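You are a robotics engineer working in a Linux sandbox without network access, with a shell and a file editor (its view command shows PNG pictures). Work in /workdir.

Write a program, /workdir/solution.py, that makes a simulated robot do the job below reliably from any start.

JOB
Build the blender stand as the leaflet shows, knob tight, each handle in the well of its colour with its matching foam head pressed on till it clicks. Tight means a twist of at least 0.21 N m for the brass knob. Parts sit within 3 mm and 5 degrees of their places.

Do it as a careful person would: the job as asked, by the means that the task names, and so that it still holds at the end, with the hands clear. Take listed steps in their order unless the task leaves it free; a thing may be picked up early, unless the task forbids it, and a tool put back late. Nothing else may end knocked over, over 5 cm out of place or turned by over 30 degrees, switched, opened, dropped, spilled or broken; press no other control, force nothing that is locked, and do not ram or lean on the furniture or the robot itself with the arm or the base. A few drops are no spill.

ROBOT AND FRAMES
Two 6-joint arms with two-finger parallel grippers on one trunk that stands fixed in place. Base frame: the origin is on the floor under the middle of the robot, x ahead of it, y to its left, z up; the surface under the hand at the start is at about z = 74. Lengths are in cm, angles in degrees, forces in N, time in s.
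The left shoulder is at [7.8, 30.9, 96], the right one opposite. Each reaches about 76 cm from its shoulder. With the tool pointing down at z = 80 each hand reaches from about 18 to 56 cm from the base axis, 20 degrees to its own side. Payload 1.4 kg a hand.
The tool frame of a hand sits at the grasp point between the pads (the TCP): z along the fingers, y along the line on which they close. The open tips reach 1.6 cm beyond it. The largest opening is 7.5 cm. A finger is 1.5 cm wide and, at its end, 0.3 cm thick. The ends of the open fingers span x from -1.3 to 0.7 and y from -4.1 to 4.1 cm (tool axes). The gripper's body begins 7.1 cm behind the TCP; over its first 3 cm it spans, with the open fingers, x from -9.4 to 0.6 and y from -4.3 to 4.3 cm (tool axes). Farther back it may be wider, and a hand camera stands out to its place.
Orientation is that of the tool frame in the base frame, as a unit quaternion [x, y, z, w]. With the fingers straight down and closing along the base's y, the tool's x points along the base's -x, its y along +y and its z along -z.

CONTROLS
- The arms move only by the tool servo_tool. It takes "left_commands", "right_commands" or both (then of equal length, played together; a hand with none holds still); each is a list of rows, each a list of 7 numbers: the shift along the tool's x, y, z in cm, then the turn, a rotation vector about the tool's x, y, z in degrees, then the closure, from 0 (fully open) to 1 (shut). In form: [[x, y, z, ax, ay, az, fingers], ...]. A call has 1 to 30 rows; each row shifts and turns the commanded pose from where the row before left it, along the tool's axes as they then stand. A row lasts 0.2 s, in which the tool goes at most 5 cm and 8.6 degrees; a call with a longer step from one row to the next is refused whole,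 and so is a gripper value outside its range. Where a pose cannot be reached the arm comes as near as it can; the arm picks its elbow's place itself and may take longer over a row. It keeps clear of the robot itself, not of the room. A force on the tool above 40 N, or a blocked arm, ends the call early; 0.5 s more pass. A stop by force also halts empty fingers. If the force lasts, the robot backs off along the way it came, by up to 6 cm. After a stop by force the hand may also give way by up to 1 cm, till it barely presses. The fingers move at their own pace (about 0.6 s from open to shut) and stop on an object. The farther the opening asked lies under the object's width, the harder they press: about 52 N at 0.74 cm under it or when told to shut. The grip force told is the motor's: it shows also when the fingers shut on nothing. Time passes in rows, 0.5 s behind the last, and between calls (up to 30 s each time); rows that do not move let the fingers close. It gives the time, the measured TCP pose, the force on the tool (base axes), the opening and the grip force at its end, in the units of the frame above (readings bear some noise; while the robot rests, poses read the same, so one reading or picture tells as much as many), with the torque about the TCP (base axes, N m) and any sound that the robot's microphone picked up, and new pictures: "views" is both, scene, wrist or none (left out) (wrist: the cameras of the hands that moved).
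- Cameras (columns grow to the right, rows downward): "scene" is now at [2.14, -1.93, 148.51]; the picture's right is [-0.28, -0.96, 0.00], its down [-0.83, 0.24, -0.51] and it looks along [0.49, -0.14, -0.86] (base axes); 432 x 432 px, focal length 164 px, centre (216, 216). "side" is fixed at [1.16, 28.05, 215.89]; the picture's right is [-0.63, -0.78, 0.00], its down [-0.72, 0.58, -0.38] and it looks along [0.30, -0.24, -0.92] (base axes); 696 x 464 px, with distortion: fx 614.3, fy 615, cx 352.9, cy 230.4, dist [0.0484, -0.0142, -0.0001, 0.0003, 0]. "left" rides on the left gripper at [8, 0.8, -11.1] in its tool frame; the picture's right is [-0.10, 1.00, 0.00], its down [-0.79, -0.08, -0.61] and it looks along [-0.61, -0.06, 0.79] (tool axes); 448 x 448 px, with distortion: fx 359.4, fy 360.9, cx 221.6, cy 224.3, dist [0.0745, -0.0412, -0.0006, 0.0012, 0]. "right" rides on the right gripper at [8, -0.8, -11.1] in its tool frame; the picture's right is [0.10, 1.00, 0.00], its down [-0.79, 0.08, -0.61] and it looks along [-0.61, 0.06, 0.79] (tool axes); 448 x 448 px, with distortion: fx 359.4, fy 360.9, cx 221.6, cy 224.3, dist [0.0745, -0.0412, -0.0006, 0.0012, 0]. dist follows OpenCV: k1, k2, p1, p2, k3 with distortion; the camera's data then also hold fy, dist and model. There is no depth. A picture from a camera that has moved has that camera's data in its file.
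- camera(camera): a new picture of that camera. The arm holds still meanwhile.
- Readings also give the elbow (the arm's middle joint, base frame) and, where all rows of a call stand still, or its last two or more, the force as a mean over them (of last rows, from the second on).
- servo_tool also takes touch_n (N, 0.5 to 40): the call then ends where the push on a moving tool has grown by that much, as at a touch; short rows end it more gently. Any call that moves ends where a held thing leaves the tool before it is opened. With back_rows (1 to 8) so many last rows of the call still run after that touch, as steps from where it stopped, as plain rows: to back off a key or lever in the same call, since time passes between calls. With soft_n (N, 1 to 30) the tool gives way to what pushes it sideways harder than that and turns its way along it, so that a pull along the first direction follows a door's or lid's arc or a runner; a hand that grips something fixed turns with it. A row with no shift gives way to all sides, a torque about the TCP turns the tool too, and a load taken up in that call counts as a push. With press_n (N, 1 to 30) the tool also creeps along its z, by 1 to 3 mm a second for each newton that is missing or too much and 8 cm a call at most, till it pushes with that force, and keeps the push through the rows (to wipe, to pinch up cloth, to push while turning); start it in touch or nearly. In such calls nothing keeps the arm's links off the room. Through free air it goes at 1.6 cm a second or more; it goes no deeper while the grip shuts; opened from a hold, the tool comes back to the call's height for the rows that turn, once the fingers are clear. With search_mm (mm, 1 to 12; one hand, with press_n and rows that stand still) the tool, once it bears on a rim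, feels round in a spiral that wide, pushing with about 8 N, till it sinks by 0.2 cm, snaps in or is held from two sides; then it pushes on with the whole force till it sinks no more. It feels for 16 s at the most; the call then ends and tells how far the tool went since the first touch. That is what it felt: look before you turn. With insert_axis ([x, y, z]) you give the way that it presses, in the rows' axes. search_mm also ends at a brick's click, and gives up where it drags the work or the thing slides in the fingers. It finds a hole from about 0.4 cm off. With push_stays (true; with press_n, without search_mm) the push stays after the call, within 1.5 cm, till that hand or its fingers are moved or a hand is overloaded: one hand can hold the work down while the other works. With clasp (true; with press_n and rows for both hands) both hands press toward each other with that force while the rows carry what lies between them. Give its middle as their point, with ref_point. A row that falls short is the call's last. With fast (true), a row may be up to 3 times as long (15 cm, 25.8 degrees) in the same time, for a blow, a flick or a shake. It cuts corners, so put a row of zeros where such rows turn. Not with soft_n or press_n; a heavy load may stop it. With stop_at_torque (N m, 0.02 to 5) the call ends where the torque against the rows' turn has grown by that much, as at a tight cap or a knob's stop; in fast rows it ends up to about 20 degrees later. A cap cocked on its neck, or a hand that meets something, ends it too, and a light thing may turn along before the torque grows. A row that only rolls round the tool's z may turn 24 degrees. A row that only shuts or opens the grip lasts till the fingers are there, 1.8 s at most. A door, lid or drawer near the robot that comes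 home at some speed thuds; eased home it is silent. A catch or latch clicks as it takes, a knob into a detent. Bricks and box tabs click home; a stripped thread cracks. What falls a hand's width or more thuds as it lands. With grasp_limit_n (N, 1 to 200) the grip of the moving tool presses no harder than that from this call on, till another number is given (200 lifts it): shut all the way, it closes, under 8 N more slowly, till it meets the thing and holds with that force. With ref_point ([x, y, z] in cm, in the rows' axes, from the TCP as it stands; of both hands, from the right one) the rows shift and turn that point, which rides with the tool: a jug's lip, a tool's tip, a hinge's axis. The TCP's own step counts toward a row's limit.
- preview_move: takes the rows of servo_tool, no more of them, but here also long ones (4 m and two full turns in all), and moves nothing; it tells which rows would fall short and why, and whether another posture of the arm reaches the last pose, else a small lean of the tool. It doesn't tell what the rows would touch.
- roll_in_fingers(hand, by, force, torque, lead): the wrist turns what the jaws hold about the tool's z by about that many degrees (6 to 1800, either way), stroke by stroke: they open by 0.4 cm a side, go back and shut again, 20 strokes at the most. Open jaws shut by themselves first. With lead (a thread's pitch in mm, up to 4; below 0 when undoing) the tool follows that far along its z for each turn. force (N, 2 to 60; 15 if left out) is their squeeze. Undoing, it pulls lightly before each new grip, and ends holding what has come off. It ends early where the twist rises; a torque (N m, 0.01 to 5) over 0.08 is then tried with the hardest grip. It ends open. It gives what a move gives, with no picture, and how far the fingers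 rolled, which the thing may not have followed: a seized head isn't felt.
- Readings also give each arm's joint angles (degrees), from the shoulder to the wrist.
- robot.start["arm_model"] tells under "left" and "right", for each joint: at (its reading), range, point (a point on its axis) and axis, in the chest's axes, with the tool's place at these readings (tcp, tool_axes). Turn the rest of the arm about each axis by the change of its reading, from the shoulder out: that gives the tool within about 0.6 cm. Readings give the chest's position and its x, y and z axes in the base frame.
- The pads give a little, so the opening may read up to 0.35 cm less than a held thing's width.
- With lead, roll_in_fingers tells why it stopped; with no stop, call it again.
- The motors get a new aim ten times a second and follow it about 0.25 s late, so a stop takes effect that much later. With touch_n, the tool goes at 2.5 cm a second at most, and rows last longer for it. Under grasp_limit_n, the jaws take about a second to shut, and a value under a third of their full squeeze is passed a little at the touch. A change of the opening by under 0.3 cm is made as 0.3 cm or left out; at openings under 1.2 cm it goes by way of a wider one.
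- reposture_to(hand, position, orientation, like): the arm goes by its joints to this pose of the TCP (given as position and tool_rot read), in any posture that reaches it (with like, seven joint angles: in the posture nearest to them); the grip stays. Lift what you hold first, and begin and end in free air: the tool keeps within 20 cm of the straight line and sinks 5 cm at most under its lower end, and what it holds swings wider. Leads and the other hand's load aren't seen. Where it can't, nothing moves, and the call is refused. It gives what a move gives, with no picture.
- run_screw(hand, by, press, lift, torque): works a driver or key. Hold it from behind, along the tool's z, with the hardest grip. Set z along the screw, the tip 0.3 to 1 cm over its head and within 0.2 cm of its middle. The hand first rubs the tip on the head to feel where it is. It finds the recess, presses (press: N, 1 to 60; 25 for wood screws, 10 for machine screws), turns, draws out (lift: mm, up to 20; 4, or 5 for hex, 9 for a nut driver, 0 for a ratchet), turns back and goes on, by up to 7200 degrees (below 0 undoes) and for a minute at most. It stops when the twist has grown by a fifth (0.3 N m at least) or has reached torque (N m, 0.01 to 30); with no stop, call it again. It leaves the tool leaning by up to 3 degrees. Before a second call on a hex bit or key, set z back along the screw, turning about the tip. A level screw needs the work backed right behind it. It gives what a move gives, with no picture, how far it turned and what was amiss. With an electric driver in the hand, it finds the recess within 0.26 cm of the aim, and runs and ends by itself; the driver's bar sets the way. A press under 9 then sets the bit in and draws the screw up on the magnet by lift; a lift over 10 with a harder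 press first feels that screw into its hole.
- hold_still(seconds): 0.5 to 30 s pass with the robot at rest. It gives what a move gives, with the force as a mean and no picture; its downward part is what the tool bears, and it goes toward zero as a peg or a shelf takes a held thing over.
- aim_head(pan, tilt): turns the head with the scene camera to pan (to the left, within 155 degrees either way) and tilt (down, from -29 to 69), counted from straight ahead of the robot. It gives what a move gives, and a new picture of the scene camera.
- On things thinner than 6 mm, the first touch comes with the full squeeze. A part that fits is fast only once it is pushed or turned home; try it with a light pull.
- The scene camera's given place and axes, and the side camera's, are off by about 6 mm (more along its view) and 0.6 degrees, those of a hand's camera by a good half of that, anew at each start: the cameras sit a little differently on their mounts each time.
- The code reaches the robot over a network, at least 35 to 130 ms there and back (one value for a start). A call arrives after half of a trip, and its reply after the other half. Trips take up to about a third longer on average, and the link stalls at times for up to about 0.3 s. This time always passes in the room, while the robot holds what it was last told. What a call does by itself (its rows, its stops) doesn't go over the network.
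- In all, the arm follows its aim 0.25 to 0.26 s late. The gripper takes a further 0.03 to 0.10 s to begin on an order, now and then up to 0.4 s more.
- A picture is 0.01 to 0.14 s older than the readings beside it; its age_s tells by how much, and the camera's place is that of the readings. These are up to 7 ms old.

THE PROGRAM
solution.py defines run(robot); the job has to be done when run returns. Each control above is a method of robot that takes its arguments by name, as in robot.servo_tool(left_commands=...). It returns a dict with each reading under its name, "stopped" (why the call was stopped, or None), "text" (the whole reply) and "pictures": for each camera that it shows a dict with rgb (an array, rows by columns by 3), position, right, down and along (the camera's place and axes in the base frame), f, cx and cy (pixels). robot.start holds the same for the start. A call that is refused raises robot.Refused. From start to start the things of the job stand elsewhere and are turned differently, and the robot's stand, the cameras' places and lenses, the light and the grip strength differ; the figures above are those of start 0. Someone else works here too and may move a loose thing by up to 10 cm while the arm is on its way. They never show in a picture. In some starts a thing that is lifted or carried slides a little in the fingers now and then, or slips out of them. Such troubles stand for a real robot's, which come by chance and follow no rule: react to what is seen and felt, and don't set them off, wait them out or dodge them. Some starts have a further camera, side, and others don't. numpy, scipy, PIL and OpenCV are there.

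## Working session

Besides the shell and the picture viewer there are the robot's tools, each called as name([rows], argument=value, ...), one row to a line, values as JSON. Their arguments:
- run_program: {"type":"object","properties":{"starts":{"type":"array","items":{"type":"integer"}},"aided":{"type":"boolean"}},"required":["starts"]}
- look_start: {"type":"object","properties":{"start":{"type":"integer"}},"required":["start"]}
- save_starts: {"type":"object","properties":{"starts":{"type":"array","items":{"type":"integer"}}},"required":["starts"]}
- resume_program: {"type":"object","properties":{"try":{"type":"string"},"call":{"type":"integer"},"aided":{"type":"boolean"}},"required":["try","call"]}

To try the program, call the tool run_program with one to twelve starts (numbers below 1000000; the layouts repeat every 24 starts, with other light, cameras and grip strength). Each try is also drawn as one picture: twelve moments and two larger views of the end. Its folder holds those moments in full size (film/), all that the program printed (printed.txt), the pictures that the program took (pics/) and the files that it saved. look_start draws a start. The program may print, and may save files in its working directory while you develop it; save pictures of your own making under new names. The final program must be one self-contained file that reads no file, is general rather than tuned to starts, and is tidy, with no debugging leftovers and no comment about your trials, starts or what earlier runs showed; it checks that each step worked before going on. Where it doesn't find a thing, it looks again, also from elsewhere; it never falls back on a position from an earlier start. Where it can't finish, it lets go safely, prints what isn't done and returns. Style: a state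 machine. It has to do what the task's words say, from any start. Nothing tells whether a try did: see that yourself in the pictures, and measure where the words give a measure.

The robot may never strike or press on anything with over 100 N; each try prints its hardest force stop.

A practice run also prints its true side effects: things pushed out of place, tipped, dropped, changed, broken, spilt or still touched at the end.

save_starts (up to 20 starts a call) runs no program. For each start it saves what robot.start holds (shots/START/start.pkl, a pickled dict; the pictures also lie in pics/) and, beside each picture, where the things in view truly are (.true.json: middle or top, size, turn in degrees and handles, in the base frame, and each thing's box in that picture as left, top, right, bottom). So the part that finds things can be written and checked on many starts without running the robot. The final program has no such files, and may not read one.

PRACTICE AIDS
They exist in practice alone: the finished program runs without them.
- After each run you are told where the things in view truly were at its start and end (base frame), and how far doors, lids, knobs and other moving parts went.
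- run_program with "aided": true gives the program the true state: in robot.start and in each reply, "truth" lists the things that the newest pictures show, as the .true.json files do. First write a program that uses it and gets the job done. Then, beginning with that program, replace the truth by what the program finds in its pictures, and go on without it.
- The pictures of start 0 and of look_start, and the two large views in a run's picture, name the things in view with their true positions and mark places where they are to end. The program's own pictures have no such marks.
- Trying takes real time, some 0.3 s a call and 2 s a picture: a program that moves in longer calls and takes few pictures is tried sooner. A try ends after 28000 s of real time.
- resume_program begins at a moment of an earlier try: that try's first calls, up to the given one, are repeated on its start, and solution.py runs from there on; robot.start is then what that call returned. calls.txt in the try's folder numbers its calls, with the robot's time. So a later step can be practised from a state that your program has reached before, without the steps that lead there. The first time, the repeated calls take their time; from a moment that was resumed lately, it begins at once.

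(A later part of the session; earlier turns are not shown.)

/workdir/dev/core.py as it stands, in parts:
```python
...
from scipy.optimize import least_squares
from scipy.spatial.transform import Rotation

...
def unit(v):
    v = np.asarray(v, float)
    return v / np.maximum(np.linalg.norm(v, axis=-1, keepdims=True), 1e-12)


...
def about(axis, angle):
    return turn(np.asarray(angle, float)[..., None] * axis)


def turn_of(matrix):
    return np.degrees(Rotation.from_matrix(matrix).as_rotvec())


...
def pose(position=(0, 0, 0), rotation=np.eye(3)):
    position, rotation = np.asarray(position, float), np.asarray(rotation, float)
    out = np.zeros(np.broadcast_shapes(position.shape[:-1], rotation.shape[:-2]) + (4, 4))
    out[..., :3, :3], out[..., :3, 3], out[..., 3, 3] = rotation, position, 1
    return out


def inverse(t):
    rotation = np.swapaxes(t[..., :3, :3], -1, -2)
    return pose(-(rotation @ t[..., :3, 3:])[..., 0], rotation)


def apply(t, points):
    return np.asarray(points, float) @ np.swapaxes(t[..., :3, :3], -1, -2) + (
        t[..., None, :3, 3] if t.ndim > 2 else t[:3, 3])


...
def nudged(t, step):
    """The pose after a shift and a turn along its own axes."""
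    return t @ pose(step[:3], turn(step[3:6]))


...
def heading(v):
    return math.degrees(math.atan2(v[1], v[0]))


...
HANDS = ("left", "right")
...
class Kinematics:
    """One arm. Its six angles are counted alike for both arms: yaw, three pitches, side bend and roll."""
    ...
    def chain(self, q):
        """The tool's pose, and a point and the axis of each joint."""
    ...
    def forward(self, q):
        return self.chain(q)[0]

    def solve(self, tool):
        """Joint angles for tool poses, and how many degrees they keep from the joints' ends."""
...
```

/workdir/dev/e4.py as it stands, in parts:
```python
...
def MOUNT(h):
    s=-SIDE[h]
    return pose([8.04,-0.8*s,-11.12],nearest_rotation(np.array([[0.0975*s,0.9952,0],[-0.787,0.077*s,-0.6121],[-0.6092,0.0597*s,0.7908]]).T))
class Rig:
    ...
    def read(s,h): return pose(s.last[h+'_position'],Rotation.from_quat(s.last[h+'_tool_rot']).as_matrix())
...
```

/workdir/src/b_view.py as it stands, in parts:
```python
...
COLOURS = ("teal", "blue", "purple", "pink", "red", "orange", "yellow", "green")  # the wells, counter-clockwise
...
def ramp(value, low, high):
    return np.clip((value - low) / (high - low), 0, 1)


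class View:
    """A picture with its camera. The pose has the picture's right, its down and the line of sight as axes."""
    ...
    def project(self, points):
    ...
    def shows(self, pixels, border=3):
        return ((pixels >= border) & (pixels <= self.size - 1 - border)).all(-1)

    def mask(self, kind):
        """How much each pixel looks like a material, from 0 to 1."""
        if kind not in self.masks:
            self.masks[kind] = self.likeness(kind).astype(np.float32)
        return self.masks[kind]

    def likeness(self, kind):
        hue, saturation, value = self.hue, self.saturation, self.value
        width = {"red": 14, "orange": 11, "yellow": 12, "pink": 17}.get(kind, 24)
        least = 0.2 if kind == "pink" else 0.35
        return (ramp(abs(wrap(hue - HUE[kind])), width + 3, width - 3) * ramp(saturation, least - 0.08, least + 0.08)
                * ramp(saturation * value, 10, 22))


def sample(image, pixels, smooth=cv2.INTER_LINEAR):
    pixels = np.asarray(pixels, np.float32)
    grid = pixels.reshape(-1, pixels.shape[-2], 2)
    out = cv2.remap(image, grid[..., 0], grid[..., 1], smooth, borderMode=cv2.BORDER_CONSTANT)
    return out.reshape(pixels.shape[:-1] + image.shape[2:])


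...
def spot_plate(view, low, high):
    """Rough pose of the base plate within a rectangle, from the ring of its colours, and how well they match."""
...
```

run_program(starts=[8,13,22])

```text
start 8: the program ran to its end; ended at 226 s after 84 calls; force stops 0; side effects: none; picture: runs/006_start8/film.png
truly, at the start (base frame, cm): thick spacer middle [73.4, 17.0, 76.5], turned -78.0 degrees; holed disc middle [69.3, -28.3, 76.0], turned 0.0 degrees; slim sleeve middle [62.9, 15.7, 76.8], turned -177.0 degrees; red blender handle middle [42.0, 25.6, 79.0], turned 67.0 degrees; orange blender handle middle [41.7, 17.2, 79.0], turned 92.0 degrees; yellow blender handle middle [52.3, 13.6, 79.0], turned -6.0 degrees; green blender handle middle [48.8, 19.9, 79.0], turned 150.0 degrees; teal blender handle middle [50.3, 29.1, 79.0], turned 64.0 degrees; blue blender handle middle [43.7, 7.3, 79.0], turned 132.0 degrees; purple blender handle middle [43.0, -8.2, 79.0], turned -121.0 degrees; pink blender handle middle [72.5, 25.4, 79.0], turned -87.0 degrees; brass knob middle [68.0, 10.9, 75.8], turned 73.0 degrees; red foam head middle [43.3, 1.3, 75.9], turned -3.0 degrees; orange foam head middle [46.1, -26.5, 75.9], turned 18.0 degrees; yellow foam head middle [57.4, -17.2, 75.9], turned 99.0 degrees; green foam head middle [55.8, -27.0, 75.9], turned -99.0 degrees
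truly, at the end (base frame, cm): thick spacer middle [73.4, 17.0, 76.5], turned -78.0 degrees; holed disc middle [69.3, -28.3, 76.0], turned 0.0 degrees; slim sleeve middle [62.9, 15.7, 76.8], turned -177.0 degrees; red blender handle middle [42.0, 25.6, 79.0], turned 67.0 degrees; orange blender handle middle [41.7, 17.2, 79.0], turned 92.0 degrees; yellow blender handle middle [52.3, 13.6, 79.0], turned -6.0 degrees; green blender handle middle [48.8, 19.9, 79.0], turned 150.0 degrees; teal blender handle middle [50.3, 29.1, 79.0], turned 64.0 degrees; blue blender handle middle [43.7, 7.3, 79.0], turned 132.0 degrees; purple blender handle middle [43.0, -8.2, 79.0], turned -121.0 degrees; pink blender handle middle [72.5, 25.4, 79.0], turned -87.0 degrees; brass knob middle [68.0, 10.9, 75.8], turned 73.0 degrees; red foam head middle [43.3, 1.3, 75.9], turned -3.0 degrees; orange foam head middle [46.1, -26.5, 75.9], turned 18.0 degrees; yellow foam head middle [57.4, -17.2, 75.9], turned 99.0 degrees; green foam head middle [55.8, -27.0, 75.9], turned -99.0 degrees
[60.2  -2.6  76.35] 3.212106227874756
left 2 [-0.15  0.99 -1.24  0.11 -0.7  -0.76] [ 0.08  0.28 -0.34] -> [ 0.05  0.14 -0.31  0.04  0.03 -0.13] [ 0.08  0.09 -0.01]
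left 1 [ 0.07 -0.5   1.39 -0.56  0.7   0.2 ] [-0.13  0.29 -0.11] -> [ 0.05 -0.17  0.15 -0.29  0.23 -0.11] [ 0.12 -0.04  0.07]
left 2 [ 0.17 -0.29  0.11 -0.4  -0.3  -0.54] [ 0.21 -0.21  0.15] -> [-0.06 -0.15  0.32  0.21 -0.16  0.02] [-0.23  0.03  0.02]
left 1 [ 0.15 -0.19  0.76 -0.08 -0.52 -0.35] [-0.33 -0.21 -0.14] -> [ 0.13 -0.05  0.04  0.32 -0.3  -0.12] [-0.15 -0.2   0.03]
left 2 [ 0.15 -0.53  0.58 -0.81  0.7   0.55] [0.26 0.02 0.17] -> [ 0.06 -0.02  0.16  0.39  0.03  0.02] [-0.25  0.08  0.04]
left 1 [ 0.03 -0.46  0.28 -0.63 -0.74 -0.55] [ 0.35 -0.18  0.13] -> [ 0.19 -0.04  0.22 -0.38 -0.21 -0.13] [ 0.02 -0.2  -0.03]
right 2 [-0.08  0.79 -0.92 -0.19 -0.44 -0.69] [ 0.32  0.18 -0.26] -> [ 0.13  0.2   0.1  -0.27  0.08 -0.08] [-0.02 -0.02 -0.22]
right 1 [-0.12  0.65 -0.64  0.74  0.72  0.36] [ 0.02  0.2  -0.31] -> [-0.05  0.19  0.29 -0.2   0.13 -0.06] [-0.17  0.08 -0.24]
right 2 [ 0.01 -0.23  0.33 -0.73 -0.44 -0.57] [ 0.22 -0.06 -0.  ] -> [ 0.03  0.32  0.02 -0.08  0.09 -0.13] [-0.11  0.01 -0.25]
right 1 [-0.08  0.21 -0.7  -0.08  0.34  0.39] [0.4  0.1  0.06] -> [ 0.02  0.55 -0.32  0.06  0.   -0.15] [-0.04 -0.06 -0.28]
right 2 [ 0.21  0.18 -0.46 -0.33 -0.52 -0.5 ] [ 0.46 -0.12 -0.06] -> [ 0.11  0.08  0.2  -0.12  0.07  0.14] [-0.08 -0.09 -0.13]
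right 1 [ 0.2  -0.21 -0.23 -0.27  0.57  0.57] [ 0.36 -0.03  0.18] -> [ 0.08  0.25  0.04  0.03 -0.01 -0.04] [-0.15 -0.07 -0.18]

start 13: the program ran to its end; ended at 196 s after 69 calls; force stops 0; side effects: none; picture: runs/006_start13/film.png
truly, at the start (base frame, cm): thick spacer middle [58.3, 15.2, 76.5], turned -29.0 degrees; holed disc middle [53.6, -30.8, 76.0], turned -177.0 degrees; slim sleeve middle [46.2, 17.4, 76.8], turned -96.0 degrees; red blender handle middle [51.2, 9.9, 79.0], turned 77.0 degrees; orange blender handle middle [34.2, 17.6, 79.0], turned -66.0 degrees; yellow blender handle middle [30.5, 2.2, 79.0], turned -90.0 degrees; green blender handle middle [42.1, 11.0, 79.0], turned -75.0 degrees; teal blender handle middle [25.8, 5.3, 79.0], turned 37.0 degrees; blue blender handle middle [44.9, 4.4, 79.0], turned -90.0 degrees; purple blender handle middle [34.1, 13.1, 79.0], turned -1.0 degrees; pink blender handle middle [60.0, 4.1, 78.2], turned 60.0 degrees; brass knob middle [53.0, 3.0, 75.8], turned -90.0 degrees; red foam head middle [39.4, -25.7, 75.9], turned -124.0 degrees; orange foam head middle [33.8, -35.5, 75.9], turned -166.0 degrees; yellow foam head middle [28.3, -12.7, 75.9], turned -157.0 degrees; green foam head middle [30.8, -27.7, 75.9], turned 57.0 degrees
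truly, at the end (base frame, cm): thick spacer middle [58.3, 15.2, 76.5], turned -29.0 degrees; holed disc middle [53.6, -30.8, 76.0], turned -177.0 degrees; slim sleeve middle [46.2, 17.4, 76.8], turned -96.0 degrees; red blender handle middle [51.2, 9.9, 79.0], turned 77.0 degrees; orange blender handle middle [34.2, 17.6, 79.0], turned -66.0 degrees; yellow blender handle middle [30.5, 2.2, 79.0], turned -90.0 degrees; green blender handle middle [42.1, 11.0, 79.0], turned -75.0 degrees; teal blender handle middle [25.8, 5.3, 79.0], turned 37.0 degrees; blue blender handle middle [44.9, 4.4, 79.0], turned -90.0 degrees; purple blender handle middle [34.1, 13.1, 79.0], turned -1.0 degrees; pink blender handle middle [60.0, 4.1, 78.2], turned 60.0 degrees; brass knob middle [53.0, 3.0, 75.8], turned -90.0 degrees; red foam head middle [39.4, -25.7, 75.9], turned -124.0 degrees; orange foam head middle [33.8, -35.5, 75.9], turned -166.0 degrees; yellow foam head middle [28.3, -12.7, 75.9], turned -157.0 degrees; green foam head middle [30.8, -27.7, 75.9], turned 57.0 degrees
[ 46.6  -12.2   76.35] 4.958779811859131
left 2 [ 0.23 -0.85  1.98 -1.33  0.53  0.85] [-0.14  0.01 -0.16] -> [ 0.01 -0.48  0.52 -0.35 -0.05  0.02] [ 0.01 -0.03  0.17]
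left 1 [ 0.02 -0.5   0.24 -0.59 -0.34 -0.5 ] [0.34 0.08 0.23] -> [-0.14 -0.14  0.22 -0.01 -0.38 -0.46] [-0.05 -0.01  0.04]
left 2 [ 0.02 -0.59  0.62 -0.07  0.63  0.66] [-0.08  0.15  0.21] -> [ 0.01  0.1  -0.15  0.15  0.08  0.07] [-0.01  0.01 -0.01]
left 1 [ 0.04 -0.09  0.63 -0.    0.52  0.54] [ 0.01  0.24 -0.21] -> [ 0.06  0.06 -0.22  0.03  0.25  0.21] [ 0.05 -0.09  0.04]
left 2 [ 0.02 -0.38  0.33 -0.7   0.6  -0.34] [ 0.33 -0.02  0.08] -> [ 0.08 -0.21  0.24 -0.13  0.11 -0.03] [0.01 0.02 0.08]
left 1 [ 0.01  0.19  0.1   0.35 -0.34 -0.43] [-0.29  0.03 -0.15] -> [ 0.01 -0.21  0.19 -0.28 -0.15 -0.25] [ 0.06 -0.06  0.08]
right 2 [ 0.11  0.26 -0.37 -0.51  0.4  -0.66] [ 0.35  0.21 -0.05] -> [-0.16 -0.07 -0.05  0.16 -0.09  0.04] [-0.06  0.07  0.05]
right 1 [ 0.1   0.29 -0.09 -0.42  0.48  0.67] [ 0.16 -0.1  -0.18] -> [-0.    0.21 -0.31  0.04  0.03  0.17] [ 0.11 -0.07 -0.02]
right 2 [-0.    0.71 -1.13  1.05 -0.38 -0.25] [ 0.02 -0.1  -0.06] -> [ 0.13  0.47 -1.    0.44  0.2  -0.12] [0.15 0.09 0.05]
right 1 [ 0.08 -0.28  0.07 -0.37  0.47  0.72] [ 0.16 -0.01  0.1 ] -> [ 0.24  0.13 -0.19 -0.06  0.04 -0.02] [ 0.05 -0.16 -0.02]
right 2 [-0.08  1.1  -1.73  1.2  -0.46 -0.85] [ 0.13  0.11 -0.09] -> [-0.09  0.49 -0.37  0.24 -0.   -0.13] [-0.06  0.06 -0.19]
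right 1 [ 0.01 -0.28  0.11  0.12  0.58  0.36] [0.14 0.14 0.12] -> [-0.12  0.32 -1.06  0.29 -0.13 -0.16] [ 0.24 -0.18  0.18]

start 22: the program ran to its end; ended at 192 s after 70 calls; force stops 0; side effects: none; picture: runs/006_start22/film.png
truly, at the start (base frame, cm): thick spacer middle [37.0, 15.2, 76.5], turned -141.0 degrees; holed disc middle [60.7, -37.2, 76.0], turned 94.0 degrees; slim sleeve middle [57.4, 14.2, 76.8], turned 61.0 degrees; red blender handle middle [45.5, 6.3, 79.0], turned 46.0 degrees; orange blender handle middle [35.7, 9.7, 79.0], turned 39.0 degrees; yellow blender handle middle [40.3, -8.4, 79.0], turned -60.0 degrees; green blender handle middle [46.9, 16.1, 79.0], turned -159.0 degrees; teal blender handle middle [36.2, 22.9, 78.2], turned 11.0 degrees; blue blender handle middle [50.0, 2.2, 79.0], turned -90.0 degrees; purple blender handle middle [34.0, 4.8, 78.2], turned -33.0 degrees; pink blender handle middle [69.9, 6.4, 78.2], turned 55.0 degrees; brass knob middle [63.0, 3.0, 75.8], turned -90.0 degrees; red foam head middle [33.7, -6.6, 75.5], turned -15.0 degrees; orange foam head middle [35.6, -47.3, 75.5], turned -104.0 degrees; yellow foam head middle [68.6, -12.7, 75.9], turned -112.0 degrees; green foam head middle [33.7, -18.3, 75.6], turned -86.0 degrees
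truly, at the end (base frame, cm): thick spacer middle [37.0, 15.2, 76.5], turned -141.0 degrees; holed disc middle [60.7, -37.2, 76.0], turned 94.0 degrees; slim sleeve middle [57.4, 14.2, 76.8], turned 61.0 degrees; red blender handle middle [45.5, 6.3, 79.0], turned 46.0 degrees; orange blender handle middle [35.7, 9.7, 79.0], turned 39.0 degrees; yellow blender handle middle [40.3, -8.4, 79.0], turned -60.0 degrees; green blender handle middle [46.9, 16.1, 79.0], turned -159.0 degrees; teal blender handle middle [36.2, 22.9, 78.2], turned 11.0 degrees; blue blender handle middle [50.0, 2.2, 79.0], turned -90.0 degrees; purple blender handle middle [34.0, 4.8, 78.2], turned -33.0 degrees; pink blender handle middle [69.9, 6.4, 78.2], turned 55.0 degrees; brass knob middle [63.0, 3.0, 75.8], turned -90.0 degrees; red foam head middle [33.7, -6.6, 75.5], turned -15.0 degrees; orange foam head middle [35.6, -47.3, 75.5], turned -104.0 degrees; yellow foam head middle [68.6, -12.7, 75.9], turned -112.0 degrees; green foam head middle [33.7, -18.3, 75.6], turned -86.0 degrees
[ 57.8  -12.2   76.35] 6.446113109588623
left 2 [ 0.07  0.23 -0.47 -0.03 -0.33 -0.32] [ 0.28  0.05 -0.12] -> [-0.1  -0.02 -0.01 -0.17 -0.2  -0.06] [0.05 0.08 0.01]
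left 1 [ 0.04  0.95 -1.24  1.16  0.47  0.6 ] [-0.2   0.05 -0.25] -> [ 0.06  0.43 -1.34  0.48  0.13  0.15] [ 0.4  -0.06  0.13]
left 2 [-0.06  0.03 -0.5  -0.49  0.62  0.38] [ 0.61 -0.06 -0.04] -> [ 0.03 -0.07 -0.05  0.26  0.22 -0.03] [0.02 0.07 0.06]
left 1 [-0.25 -0.66  0.5  -0.87 -0.79 -0.7 ] [0.38 0.19 0.22] -> [ 0.22 -0.03 -0.01 -0.36 -0.13 -0.11] [ 0.26 -0.11 -0.04]
left 2 [ 0.07  0.02 -0.02  0.56 -0.56 -0.18] [-0.1  -0.3  -0.01] -> [ 0.22 -0.08  0.51 -0.46  0.26  0.2 ] [-0.09 -0.16 -0.15]
left 1 [-0.1   0.32 -0.28  0.82  0.31  0.59] [-0.33  0.17 -0.11] -> [ 0.13  0.29 -0.77  0.25  0.15  0.06] [ 0.25 -0.11  0.02]
right 2 [-0.16  0.33 -0.27 -0.62  0.63  0.32] [ 0.32  0.16 -0.24] -> [-0.13 -0.33  0.03 -0.64 -0.03  0.06] [0.37 0.08 0.13]
right 1 [ 0.14 -0.24  0.26 -0.78 -0.41 -0.39] [ 0.3   0.06 -0.05] -> [ 0.07 -0.18  0.15 -0.44 -0.2  -0.09] [ 0.17  0.03 -0.  ]
right 2 [-0.29  0.26 -0.57  0.7   0.22  0.37] [-0.14  0.27  0.07] -> [ 0.01  0.5  -0.86  0.41 -0.15 -0.09] [ 0.13 -0.01 -0.06]
right 1 [ 0.07 -0.5   0.41 -0.83 -0.44 -0.22] [0.35 0.12 0.14] -> [ 0.1  -0.28  0.31 -0.44 -0.15  0.19] [ 0.18 -0.01  0.05]
right 2 [-0.02 -0.55  0.65 -0.78 -0.65  0.2 ] [ 0.24 -0.11  0.06] -> [ 0.04 -0.14  0.26 -0.54 -0.03  0.31] [ 0.08  0.03 -0.03]
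right 1 [0.21 0.08 0.01 0.32 0.33 0.63] [-0.12 -0.2  -0.07] -> [ 0.14 -0.09 -0.15 -0.31 -0.21  0.29] [ 0.31 -0.07  0.06]
```

```bash
cd /workdir; ls runs; cat runs/*_start8/printed.txt | cut -c1-200
```

```text
003_start0
004_start0
005_start0
006_start13
006_start22
006_start8
[60.2  -2.6  76.35] 3.212106227874756
left 2 [-0.15  0.99 -1.24  0.11 -0.7  -0.76] [ 0.08  0.28 -0.34] -> [ 0.05  0.14 -0.31  0.04  0.03 -0.13] [ 0.08  0.09 -0.01]
left 1 [ 0.07 -0.5   1.39 -0.56  0.7   0.2 ] [-0.13  0.29 -0.11] -> [ 0.05 -0.17  0.15 -0.29  0.23 -0.11] [ 0.12 -0.04  0.07]
left 2 [ 0.17 -0.29  0.11 -0.4  -0.3  -0.54] [ 0.21 -0.21  0.15] -> [-0.06 -0.15  0.32  0.21 -0.16  0.02] [-0.23  0.03  0.02]
left 1 [ 0.15 -0.19  0.76 -0.08 -0.52 -0.35] [-0.33 -0.21 -0.14] -> [ 0.13 -0.05  0.04  0.32 -0.3  -0.12] [-0.15 -0.2   0.03]
left 2 [ 0.15 -0.53  0.58 -0.81  0.7   0.55] [0.26 0.02 0.17] -> [ 0.06 -0.02  0.16  0.39  0.03  0.02] [-0.25  0.08  0.04]
left 1 [ 0.03 -0.46  0.28 -0.63 -0.74 -0.55] [ 0.35 -0.18  0.13] -> [ 0.19 -0.04  0.22 -0.38 -0.21 -0.13] [ 0.02 -0.2  -0.03]
right 2 [-0.08  0.79 -0.92 -0.19 -0.44 -0.69] [ 0.32  0.18 -0.26] -> [ 0.13  0.2   0.1  -0.27  0.08 -0.08] [-0.02 -0.02 -0.22]
right 1 [-0.12  0.65 -0.64  0.74  0.72  0.36] [ 0.02  0.2  -0.31] -> [-0.05  0.19  0.29 -0.2   0.13 -0.06] [-0.17  0.08 -0.24]
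right 2 [ 0.01 -0.23  0.33 -0.73 -0.44 -0.57] [ 0.22 -0.06 -0.  ] -> [ 0.03  0.32  0.02 -0.08  0.09 -0.13] [-0.11  0.01 -0.25]
right 1 [-0.08  0.21 -0.7  -0.08  0.34  0.39] [0.4  0.1  0.06] -> [ 0.02  0.55 -0.32  0.06  0.   -0.15] [-0.04 -0.06 -0.28]
right 2 [ 0.21  0.18 -0.46 -0.33 -0.52 -0.5 ] [ 0.46 -0.12 -0.06] -> [ 0.11  0.08  0.2  -0.12  0.07  0.14] [-0.08 -0.09 -0.13]
right 1 [ 0.2  -0.21 -0.23 -0.27  0.57  0.57] [ 0.36 -0.03  0.18] -> [ 0.08  0.25  0.04  0.03 -0.01 -0.04] [-0.15 -0.07 -0.18]
```

```bash
cd /workdir; cat > src/c_fit.py <<'E'


# ---------------------------------------------------------------------------------------------- shapes and fitting

Curve = namedtuple("Curve", "points outward facing kind contrast")
Fit = namedtuple("Fit", "pose share count spread")


class Piece:
    """A convex solid of one material."""

    def __init__(self, corners, kind=None):
        self.corners, self.kind = np.asarray(corners, float), kind
        self.planes = np.unique(ConvexHull(self.corners).equations.round(4), axis=0)
        self.middle = self.corners.mean(0)
        self.radius = np.linalg.norm(self.corners - self.middle, axis=1).max()

    def distance(self, points):
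        """About how far points lie outside it; never more than they do."""
        return (points @ self.planes[:, :3].T + self.planes[:, 3]).max(-1)

    def crossed(self, eye, points, grow=0.0):
        """Whether the lines from the eye to the points pass through it."""
        out = np.zeros(len(points), bool)
        near = np.linalg.norm(np.cross(unit(points - eye), self.middle - eye), axis=1) < self.radius + 2 * abs(grow)
        if near.any():
            start = self.planes[:, :3] @ eye + self.planes[:, 3] - grow
            slope = (points[near] - eye) @ self.planes[:, :3].T
            share = -start / np.where(abs(slope) < 1e-9, 1e-9, slope)
            out[near] = np.where(slope < 0, share, 0).max(1) < np.minimum(np.where(slope >= 0, share, 1).min(1), 1)
        return out


def ring(radius, height, count=32, centre=(0, 0)):
    angles = np.arange(count) * 2 * np.pi / count
    return np.c_[centre[0] + radius * np.cos(angles), centre[1] + radius * np.sin(angles), np.full(count, height)]


def lathed(profile, kind=None, count=32):
    return Piece(np.vstack([ring(radius, height, count) for radius, height in profile]), kind)


def block(low, high, kind=None):
    return Piece([[x, y, z] for x in (low[0], high[0]) for y in (low[1], high[1]) for z in (low[2], high[2])], kind)


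def circle(radius, height, kind, count, centre=(0, 0), hole=False, contrast=0.9, facing=1):
    outward = ring(-1.0 if hole else 1.0, 0.0, count)
    return Curve(ring(radius, height, count, centre), outward, facing * Z, kind, contrast)


class Shape:
    """A thing in its own frame, z up from its foot: convex pieces, and edges that lie on its flat faces."""

    def __init__(self, pieces=(), curves=()):
        self.pieces, self.curves = list(pieces), list(curves)

    def hides(self, place, eye, points, grow):
        back = inverse(place)
        eye, points = apply(back, eye), apply(back, points)
        return np.any([piece.crossed(eye, points, grow) for piece in self.pieces] + [np.zeros(len(points), bool)], 0)

    def outlines(self, view, place):
        """For each piece its outline in a picture: the corners on it and their pixels."""
        for piece in self.pieces:
            pixels = view.project(apply(place, piece.corners))
            order = cv2.convexHull(pixels.astype(np.float32), returnPoints=False)[:, 0]
            yield piece, piece.corners[order], pixels[order]

    def marks(self, view, place, hiders=(), gap=4.0):
        """Points on the edges that a picture should show: place, outward direction, material and contrast."""
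        eye = apply(inverse(place), view.eye)
        groups = []
        for piece, corners, pixels in self.outlines(view, place):
            sides = np.roll(pixels, -1, 0) - pixels
            ends = np.cumsum(np.linalg.norm(sides, axis=1))
            if piece.kind is None or ends[-1] < 4 * gap:
                continue
            spots = np.linspace(0, ends[-1], min(int(ends[-1] / gap), 120), endpoint=False) + 0.01
            i = np.searchsorted(ends, spots)
            share = 1 - (ends[i] - spots) / np.linalg.norm(sides[i], axis=1)
            along = (np.roll(corners, -1, 0) - corners)[i]
            points = corners[i] + along * share[:, None]
            outward = unit(np.cross(along, points - eye))
            outward *= np.sign(((points - piece.middle) * outward).sum(1))[:, None]
            beyond = eye + (points + 0.06 * outward - eye) * 2
            keep = np.ones(len(points), bool)
            for other in self.pieces:
                if other is not piece:
                    keep &= ~other.crossed(eye, beyond if other.kind == piece.kind else points, -0.01)
            groups.append((points[keep], outward[keep], piece.kind, 0.9))
        for curve in self.curves:
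            sight = unit(eye - curve.points)
            keep = (sight @ curve.facing > 0.15) & ~self.hides(pose(), eye, curve.points + 0.03 * curve.facing, 0)
            outward = unit(np.cross(np.cross(curve.facing, curve.outward), sight))
            outward *= np.sign((outward * curve.outward).sum(1))[:, None]
            groups.append((curve.points[keep], outward[keep], curve.kind, curve.contrast))
        for points, outward, kind, contrast in groups:
            world = apply(place, points)
            keep = view.shows(view.project(world))
            for shape, where in hiders:
                keep[keep] = ~shape.hides(where, view.eye, world[keep], 0.12)
            if keep.any():
                yield points[keep], outward[keep], kind, contrast


def find_edges(view, pixels, normals, kind, contrast, span):
    """Along each normal, the offset of the likeliest edge of a material, and whether there is one."""
    steps = np.arange(-span - 2.5, span + 2.6, 0.5)
    line = pixels[:, None] + normals[:, None] * steps[:, None]
    colour = sample(view.rgb, line, cv2.INTER_CUBIC)
    likeness = sample(view.mask(kind), line)
    change = np.linalg.norm(colour[:, 4:] + colour[:, 3:-1] - colour[:, 1:-3] - colour[:, :-4], axis=2) / 2
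    before, strength, after = change[:, 1:-3], change[:, 2:-2], change[:, 3:-1]
    inside, outside, offsets = likeness[:, :-8], likeness[:, 8:], steps[4:-4]
    match = ramp(inside - outside, 0, 0.1) if kind == "bright" else inside * (1 - contrast * outside)
    score = (np.sqrt(np.minimum(strength, 60)) * match * (strength >= before) * (strength >= after)
             * np.exp(-0.5 * (offsets / span) ** 2))
    at = np.arange(len(pixels)), score.argmax(1)
    bend = np.minimum(before[at] - 2 * strength[at] + after[at], -1e-6)
    offset = offsets[at[1]] + np.clip(0.25 * (before[at] - after[at]) / bend, -0.3, 0.3)
    return offset, (score[at] > 0) & (match[at] > 0.25) & (strength[at] > 7)


def fit(sights, shape, start, pivot, sigma, spans=(7, 4, 2.5, 2)):
    """Moves a shape from its start pose till its edges lie on those in the pictures.

    Each sight is a view with the things that may hide the shape in it. The shape shifts and turns along the
    pivot's axes, and sigma says how far it is expected to. The result tells what share of its edges was found,
    and the covariance of the step.
    """
    sigma, step, local = np.asarray(sigma, float), np.zeros(6), inverse(pivot) @ start
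    info, expected, error = np.diag(sigma ** -2), 0, np.zeros(0)
    for span in spans:
        place, found, expected = nudged(pivot, step) @ local, [], 0
        for view, hiders in sights:
            for points, outward, kind, contrast in shape.marks(view, place, hiders):
                pixels = view.project(apply(place, points))
                normals = unit(view.project(apply(place, points + 0.01 * outward)) - pixels)
                offset, ok = find_edges(view, pixels, normals, kind, contrast, span)
                expected += len(points)
                found.append((view, points[ok], normals[ok], (pixels + normals * offset[:, None])[ok]))
        merged = [(view, *(np.vstack([f[k] for f in found if f[0] is view]) for k in (1, 2, 3)))
                  for view, _ in sights if any(f[0] is view for f in found)]
        if sum(len(f[1]) for f in merged) < 6:
            return Fit(start, 0.0, 0, np.diag(sigma ** 2))

        def misses(x):
            moved = nudged(pivot, x) @ local
            return np.concatenate([((v.project(apply(moved, p)) - t) * n).sum(1) for v, p, n, t in merged])

        for scale in (0.6, 0.4, 0.25, 0.2):
            error = misses(step)
            slope = np.array([(misses(step + 1e-3 * e) - error) / 1e-3 for e in np.eye(6)]).T
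            weight = 1.5 / (1 + (error / (scale * span + 0.1)) ** 2)
            info = slope.T @ (slope * weight[:, None]) + np.diag(sigma ** -2)
            step = step - np.linalg.solve(info, slope.T @ (weight * error) + step / sigma ** 2)
        error = misses(step)
    count = int((abs(error) < 1.1).sum())
    return Fit(nudged(pivot, step) @ local, count / max(expected, 1), count, np.linalg.inv(info))


# ---------------------------------------------------------------------------------------------- the parts

WELL_RING = 6.2


def well(colour):
    return about(Z, 45 * COLOURS.index(colour)) @ X * WELL_RING


def petal(colour):
    """The edge of a well's coloured field, where it is clear of the plate's rim."""
    edge = math.degrees(math.asin(0.3 / 1.74))
    inner, outer = np.linspace(90 + edge, 270 - edge, 8), np.array([-90 - edge, -78, -56, 56, 78, 90 + edge])
    outward = about(Z, np.r_[inner, outer, 90 + edge, -90 - edge]) @ X
    points = (np.r_[[WELL_RING] * 8, [7.94] * 6, 7.07, 7.07][:, None] * X
              + np.r_[[1.2] * 8, [1.5] * 6, 1.35, 1.35][:, None] * outward)
    spin = about(Z, heading(well(colour)))
    return Curve(points @ spin.T, outward @ spin.T, Z, colour, 0.9)


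PLATE = Shape([lathed([(9.5, -1.55), (9.5, 0)])],
              [petal(c) for c in COLOURS] + [circle(0.75, 0, c, 10, well(c), hole=True) for c in COLOURS]
              + [circle(9.5, 0, "bright", 80)])
POST = Shape([block((-0.5, -0.5, 0), (0.5, 0.5, 9.85)), lathed([(0.25, 9.85), (0.25, 10.95)], count=12)])


def petals_seen(view, plate):
    """The camera's pose mended so that the coloured fields near the plate's rough pose fall on the plate."""
    spots, pixels = [], []
    for colour in COLOURS:
        spot = apply(plate, unit(well(colour)) * 7.65)
        guess = view.project(spot)
        size = np.linalg.norm(view.project(spot + view.pose[:3, 0]) - guess)
        _, _, stats, middles = cv2.connectedComponentsWithStats((view.mask(colour) > 0.5).astype(np.uint8))
        misses = np.linalg.norm(middles[1:] - guess, axis=1) + 1e3 * (stats[1:, 4] < size ** 2)
        if len(misses) and misses.min() < 2 * size:
            spots.append(unit(well(colour)) * 7.65)
            pixels.append(middles[1 + misses.argmin()])
    if len(spots) < 4:
        return plate

    def misses(step):
        return np.r_[(view.project(apply(nudged(plate, step), spots)) - pixels).ravel() / 2, step / [2, 2, 2, 4, 4, 6]]

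    return nudged(plate, least_squares(misses, np.zeros(6), loss="cauchy").x)
E
sed -i 's/^from scipy.spatial.transform import Rotation/from scipy.spatial import ConvexHull\nfrom scipy.spatial.transform import Rotation/' src/a_geom.py
python3 - <<'E'
import re
s=open('/workdir/src/b_view.py').read()
s=s.replace('''        hue, saturation, value = self.hue, self.saturation, self.value
''','''        hue, saturation, value = self.hue, self.saturation, self.value
        if kind == "bright":
            return self.rgb.mean(2) / 255
''')
open('/workdir/src/b_view.py','w').write(s)
E
cat > dev/cal3.py <<'E'
import sys,pickle,time; sys.path.insert(0,'dev')
from core import *
np.set_printoptions(precision=2,suppress=True,linewidth=170)
for run in sys.argv[1:]:
    L=pickle.load(open(run+'/log.pkl','rb')); st=L[0][1]; out=[]; t0=time.time()
    B0=pickle.load(open('dev/plates.pkl','rb'))[int(run.split('start')[1])]
    for i,(t,r) in enumerate(L):
        if 'hand' not in r or not r.get('pictures') or not (t=='cal' or t.startswith('step')): continue
        h=r['hand']; v=View(r['pictures'][h])
        B,sc=spot_plate(v,B0[:2,3]-7,B0[:2,3]+7)
        if B is None: continue
        B=petals_seen(v,B); f=fit([(v,[(POST,B)])],PLATE,B,B,[2,2,2,5,5,5])
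        print('%.2f/%d'%(f.share,f.count),end=' ')
        if f.share>.5 and f.count>90:
            out.append(dict(tag=t,h=h,r={k:x for k,x in r.items() if k!='pictures'},prev={k:x for k,x in L[i-1][1].items() if k!='pictures'},cam=v.pose,seen=inverse(f.pose)@v.pose,cov=f.spread))
    print(time.time()-t0)
    pickle.dump((st['arm_model'],B0,out),open(run+'/pnp.pkl','wb'))
E
cat src/a_geom.py src/b_view.py src/c_fit.py > dev/core.py; python3 dev/cal3.py runs/006_start8 runs/006_start13 runs/006_start22 runs/004_start0
```

```text
0.94/258 0.98/166 1.00/236 1.00/282 0.96/228 0.93/237 0.94/226 0.99/276 0.99/244 1.00/176 0.97/216 0.97/224 0.98/253 0.99/171 0.98/245 0.99/231 0.99/183 1.00/251 0.99/267 0.95/261 0.98/158 0.99/256 0.99/255 0.99/263 0.98/268 0.99/179 0.95/255 0.91/197 0.97/268 0.90/251 0.95/254 0.96/228 0.96/258 0.93/264 0.92/240 0.91/254 0.94/258 0.90/228 1.00/166 0.98/224 0.97/176 0.96/159 0.97/238 0.91/249 0.96/254 0.95/248 0.96/259 0.93/230 0.97/262 0.94/208 0.96/254 0.94/253 7.022555112838745
0.95/257 0.98/271 0.98/235 0.99/203 0.98/220 0.97/267 0.94/250 0.98/246 0.99/217 0.97/206 0.95/272 0.94/254 0.98/274 0.92/229 0.93/232 0.95/225 0.97/166 0.98/264 0.98/250 0.97/262 0.98/243 0.99/190 0.95/175 0.96/236 0.97/262 0.95/270 1.00/204 1.00/226 0.97/205 1.00/283 0.97/233 0.95/179 0.97/268 0.99/189 1.00/243 0.98/256 1.00/254 1.00/225 0.97/167 0.99/183 1.00/263 0.96/149 0.99/268 0.99/266 1.00/211 0.99/265 0.98/248 0.93/175 0.96/270 1.00/274 0.99/218 0.99/255 6.49640154838562
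0.96/163 0.99/146 0.95/180 0.90/138 0.99/145 1.00/144 0.99/139 0.96/145 0.97/191 0.98/227 1.00/167 1.00/122 0.99/182 0.98/162 0.98/246 0.98/251 0.96/133 0.98/259 0.99/156 0.98/161 0.98/182 0.91/151 1.00/97 0.92/147 0.99/184 0.99/137 0.98/182 0.94/253 0.94/136 0.96/235 0.93/213 0.98/157 0.98/148 0.94/196 0.98/229 0.95/230 0.93/172 0.93/140 0.97/169 0.96/216 0.97/264 1.00/219 0.98/164 0.93/142 0.95/266 0.98/170 0.99/166 0.96/237 0.95/145 0.97/259 0.93/261 0.91/246 6.291807413101196
0.96/249 0.95/197 1.00/254 0.98/192 0.98/244 0.99/252 1.00/201 0.99/231 0.98/248 0.98/237 0.96/181 0.96/259 1.00/230 1.00/222 0.96/189 0.98/217 0.96/188 0.99/255 0.98/182 0.99/252 0.98/255 0.98/222 0.95/206 0.95/223 1.00/237 0.98/204 1.00/234 0.99/237 0.97/198 0.99/217 0.99/191 0.99/192 0.98/191 0.99/196 0.99/191 1.00/193 0.99/192 0.99/198 0.99/201 1.00/203 1.00/207 0.99/202 1.00/197 0.98/188 0.98/190 0.98/186 0.99/186 0.99/186 0.99/186 0.99/184 0.99/185 0.98/190 0.99/195 0.98/194 0.98/188 0.99/253 1.00/262 0.92/252 0.98/233 1.00/212 0.90/246 0.87/236 0.99/254 0.99/263 0.98/228 0.98/242 0.98/229 0.96/264 1.00/234 0.99/245 0.87/238 0.89/249 0.99/227 1.00/268 0.98/238 1.00/261 0.97/268 0.98/258 1.00/239 1.00/268 0.99/247 0.98/261 0.99/246 0.99/248 0.95/253 10.706517696380615
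```

```bash
cd /workdir; cat > dev/cal4.py <<'E'
import sys,pickle,time; sys.path.insert(0,'dev')
from core import *
exec(open('dev/e4.py').read())
np.set_printoptions(precision=2,suppress=True,linewidth=170)
def grav(k,q):
    T,P,A=k.chain(q)
    cs=[(P[1]+P[2])/2,(P[2]+P[3])/2,P[3],P[4],apply(T,[-3.2,0,-10])]; ms=[1.5,1.0,.4,.4,.9]
    tau=np.zeros(6)
    for f,(c,m) in enumerate(zip(cs,ms),1):
        for j in range(f+1): tau[j]+=A[j]@np.cross((c-P[j])/100,[0,0,-9.81*m])
    return tau
def load(run,src):
    am,B0,D=pickle.load(open(run+'/pnp.pkl','rb')); K={h:Kinematics(h,am[h]) for h in HANDS}; out={}
    for h in HANDS:
        d=[x for x in D if x['h']==h and x['tag']=='cal']; k=K[h]
        rd=lambda r:k.solve(pose(r[h+'_position'],Rotation.from_quat(r[h+'_tool_rot']).as_matrix()))[0]
        q=np.array([k.solve(x['cam']@inverse(MOUNT(h)))[0] if src=='cam' else rd(x['r']) for x in d])
        out[h]=dict(q=q,tau=np.array([grav(k,a) for a in q]),mv=np.array([rd(x['r'])-rd(x['prev']) for x in d]),seen=np.array([x['seen'] for x in d]),k=k)
    return B0,out
def resid(x,D,mode):
    out=[]
    for i,h in enumerate(HANDS):
        d=D[h]; y=x[4:].reshape(2,-1,6)[i]; dq=y[0]+0*d['q']
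        if 'g' in mode: dq=dq+y[2]*d['tau']
        if 'b' in mode: dq=dq+y[3]*np.tanh(d['mv']/.5)
        if 's' in mode: dq=dq+y[4]*np.tanh(d['tau']/.05)
        C=d['k'].forward(d['q']+dq)@nudged(MOUNT(h),y[1]); S=pose(x[:3],about(Z,x[3]))@d['seen']
        e=inverse(C)@S; out.append(np.c_[e[:,:3,3],turn_of(e[:,:3,:3])])
    return out
if __name__=='__main__':
  for run in sys.argv[1:]:
    for src,mode in (('tcp',''),('cam',''),('cam','g'),('cam','gb'),('cam','gbs')):
        B0,D=load(run,src); x0=np.r_[B0[:3,3],0,np.zeros(60)]
        sig=np.r_[5,5,.3,10,np.tile(np.r_[[3]*6,[.25]*3,[.3]*3,[1]*18],2)]
        x=least_squares(lambda x:np.r_[(np.vstack(resid(x,D,mode))/[.05,.05,.05,.15,.15,.15]).ravel(),(x-x0)/sig],x0).x
        print(run[-7:],src,mode,*[r.std(0) for r in resid(x,D,mode)],x[:4])
    print(np.hstack(x[4:].reshape(2,5,6)))
E
python3 dev/cal4.py runs/006_start8 runs/006_start13 runs/006_start22
```

```text
_start8 tcp  [0.06 0.07 0.04 0.09 0.2  0.08] [0.05 0.09 0.04 0.14 0.16 0.1 ] [60.79 -2.46 76.68 -0.43]
_start8 cam  [0.05 0.06 0.05 0.09 0.19 0.06] [0.05 0.09 0.05 0.13 0.15 0.1 ] [60.78 -2.5  76.75 -0.47]
_start8 cam g [0.05 0.05 0.05 0.1  0.15 0.05] [0.05 0.09 0.05 0.11 0.15 0.1 ] [60.89 -2.48 76.53 -0.45]
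_start8 cam gb [0.05 0.05 0.05 0.07 0.11 0.04] [0.05 0.08 0.04 0.08 0.12 0.08] [60.86 -2.48 76.6  -0.41]
_start8 cam gbs [0.05 0.05 0.05 0.07 0.1  0.04] [0.05 0.08 0.04 0.08 0.11 0.08] [60.86 -2.47 76.61 -0.4 ]
[[ 0.23  0.5  -0.42  0.12  2.04  3.81  0.21 -0.09 -0.21  0.61  1.8  -1.18]
 [ 0.07  0.02 -0.38 -0.25 -0.02  0.    0.13 -0.19  0.32 -0.14  0.1   0.01]
 [ 0.    0.    0.04  0.11  0.11 -0.02 -0.    0.02  0.08  0.22 -0.55 -0.01]
 [ 0.04 -0.04  0.05  0.02 -0.08 -0.05 -0.   -0.1  -0.03 -0.03 -0.08 -0.08]
 [ 0.    0.06 -0.05  0.01  0.07 -0.06 -0.   -0.01 -0.02  0.07  0.04 -0.12]]
start13 tcp  [0.07 0.13 0.08 0.14 0.25 0.1 ] [0.06 0.07 0.04 0.09 0.15 0.08] [ 45.74 -11.93  76.58   0.21]
start13 cam  [0.07 0.13 0.07 0.13 0.27 0.08] [0.05 0.07 0.04 0.08 0.14 0.08] [ 45.77 -11.92  76.61   0.21]
start13 cam g [0.07 0.13 0.07 0.14 0.26 0.09] [0.06 0.05 0.03 0.09 0.14 0.08] [ 45.68 -11.97  76.78   0.17]
start13 cam gb [0.06 0.13 0.07 0.13 0.24 0.08] [0.05 0.05 0.02 0.07 0.12 0.07] [ 45.67 -11.96  76.82   0.16]
start13 cam gbs [0.06 0.13 0.07 0.12 0.24 0.08] [0.05 0.05 0.02 0.06 0.11 0.08] [ 45.68 -11.96  76.84   0.16]
[[ 0.19 -0.07 -0.45  1.2  -0.31 -0.55 -0.31 -0.24  2.96  0.76 -1.07 -1.85]
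 [-0.2   0.44 -0.01  0.   -0.13 -0.02 -0.27  0.06 -0.93  0.13  0.17  0.22]
 [-0.    0.02  0.18  0.11 -0.33 -0.04 -0.    0.02 -0.58  0.49 -0.61  0.01]
 [-0.03 -0.05 -0.07 -0.06 -0.06 -0.11 -0.06 -0.06 -0.02 -0.03 -0.09 -0.05]
 [ 0.   -0.01 -0.05  0.13  0.11 -0.16  0.   -0.03  0.33  0.09  0.08 -0.06]]
start22 tcp  [0.08 0.05 0.04 0.11 0.19 0.07] [0.05 0.07 0.05 0.12 0.12 0.12] [ 56.7  -12.94  76.41  -1.13]
start22 cam  [0.08 0.05 0.04 0.09 0.19 0.06] [0.05 0.06 0.05 0.1  0.13 0.1 ] [ 56.69 -12.97  76.44  -1.21]
start22 cam g [0.08 0.05 0.04 0.1  0.16 0.06] [0.05 0.06 0.05 0.1  0.13 0.1 ] [ 56.68 -12.96  76.43  -1.2 ]
start22 cam gb [0.08 0.04 0.03 0.08 0.11 0.06] [0.06 0.06 0.04 0.08 0.11 0.08] [ 56.67 -12.95  76.41  -1.2 ]
start22 cam gbs [0.08 0.04 0.03 0.07 0.11 0.05] [0.06 0.06 0.04 0.08 0.11 0.07] [ 56.68 -12.95  76.43  -1.21]
[[-1.04  0.19  0.81 -2.78 -0.36  0.84 -0.97 -0.13 -0.84 -1.11  0.52 -0.37]
 [ 0.23  0.15  0.02 -0.19  0.26  0.12 -0.11 -0.11 -0.1  -0.2  -0.    0.04]
 [ 0.    0.   -0.15  0.14  0.19 -0.03 -0.    0.02  0.26 -0.04 -0.58 -0.  ]
 [-0.04 -0.05 -0.02 -0.04 -0.14 -0.05 -0.04 -0.06 -0.06 -0.04 -0.04 -0.08]
 [-0.    0.02  0.09 -0.31  0.1  -0.11  0.   -0.01 -0.09 -0.13  0.1  -0.14]]
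```

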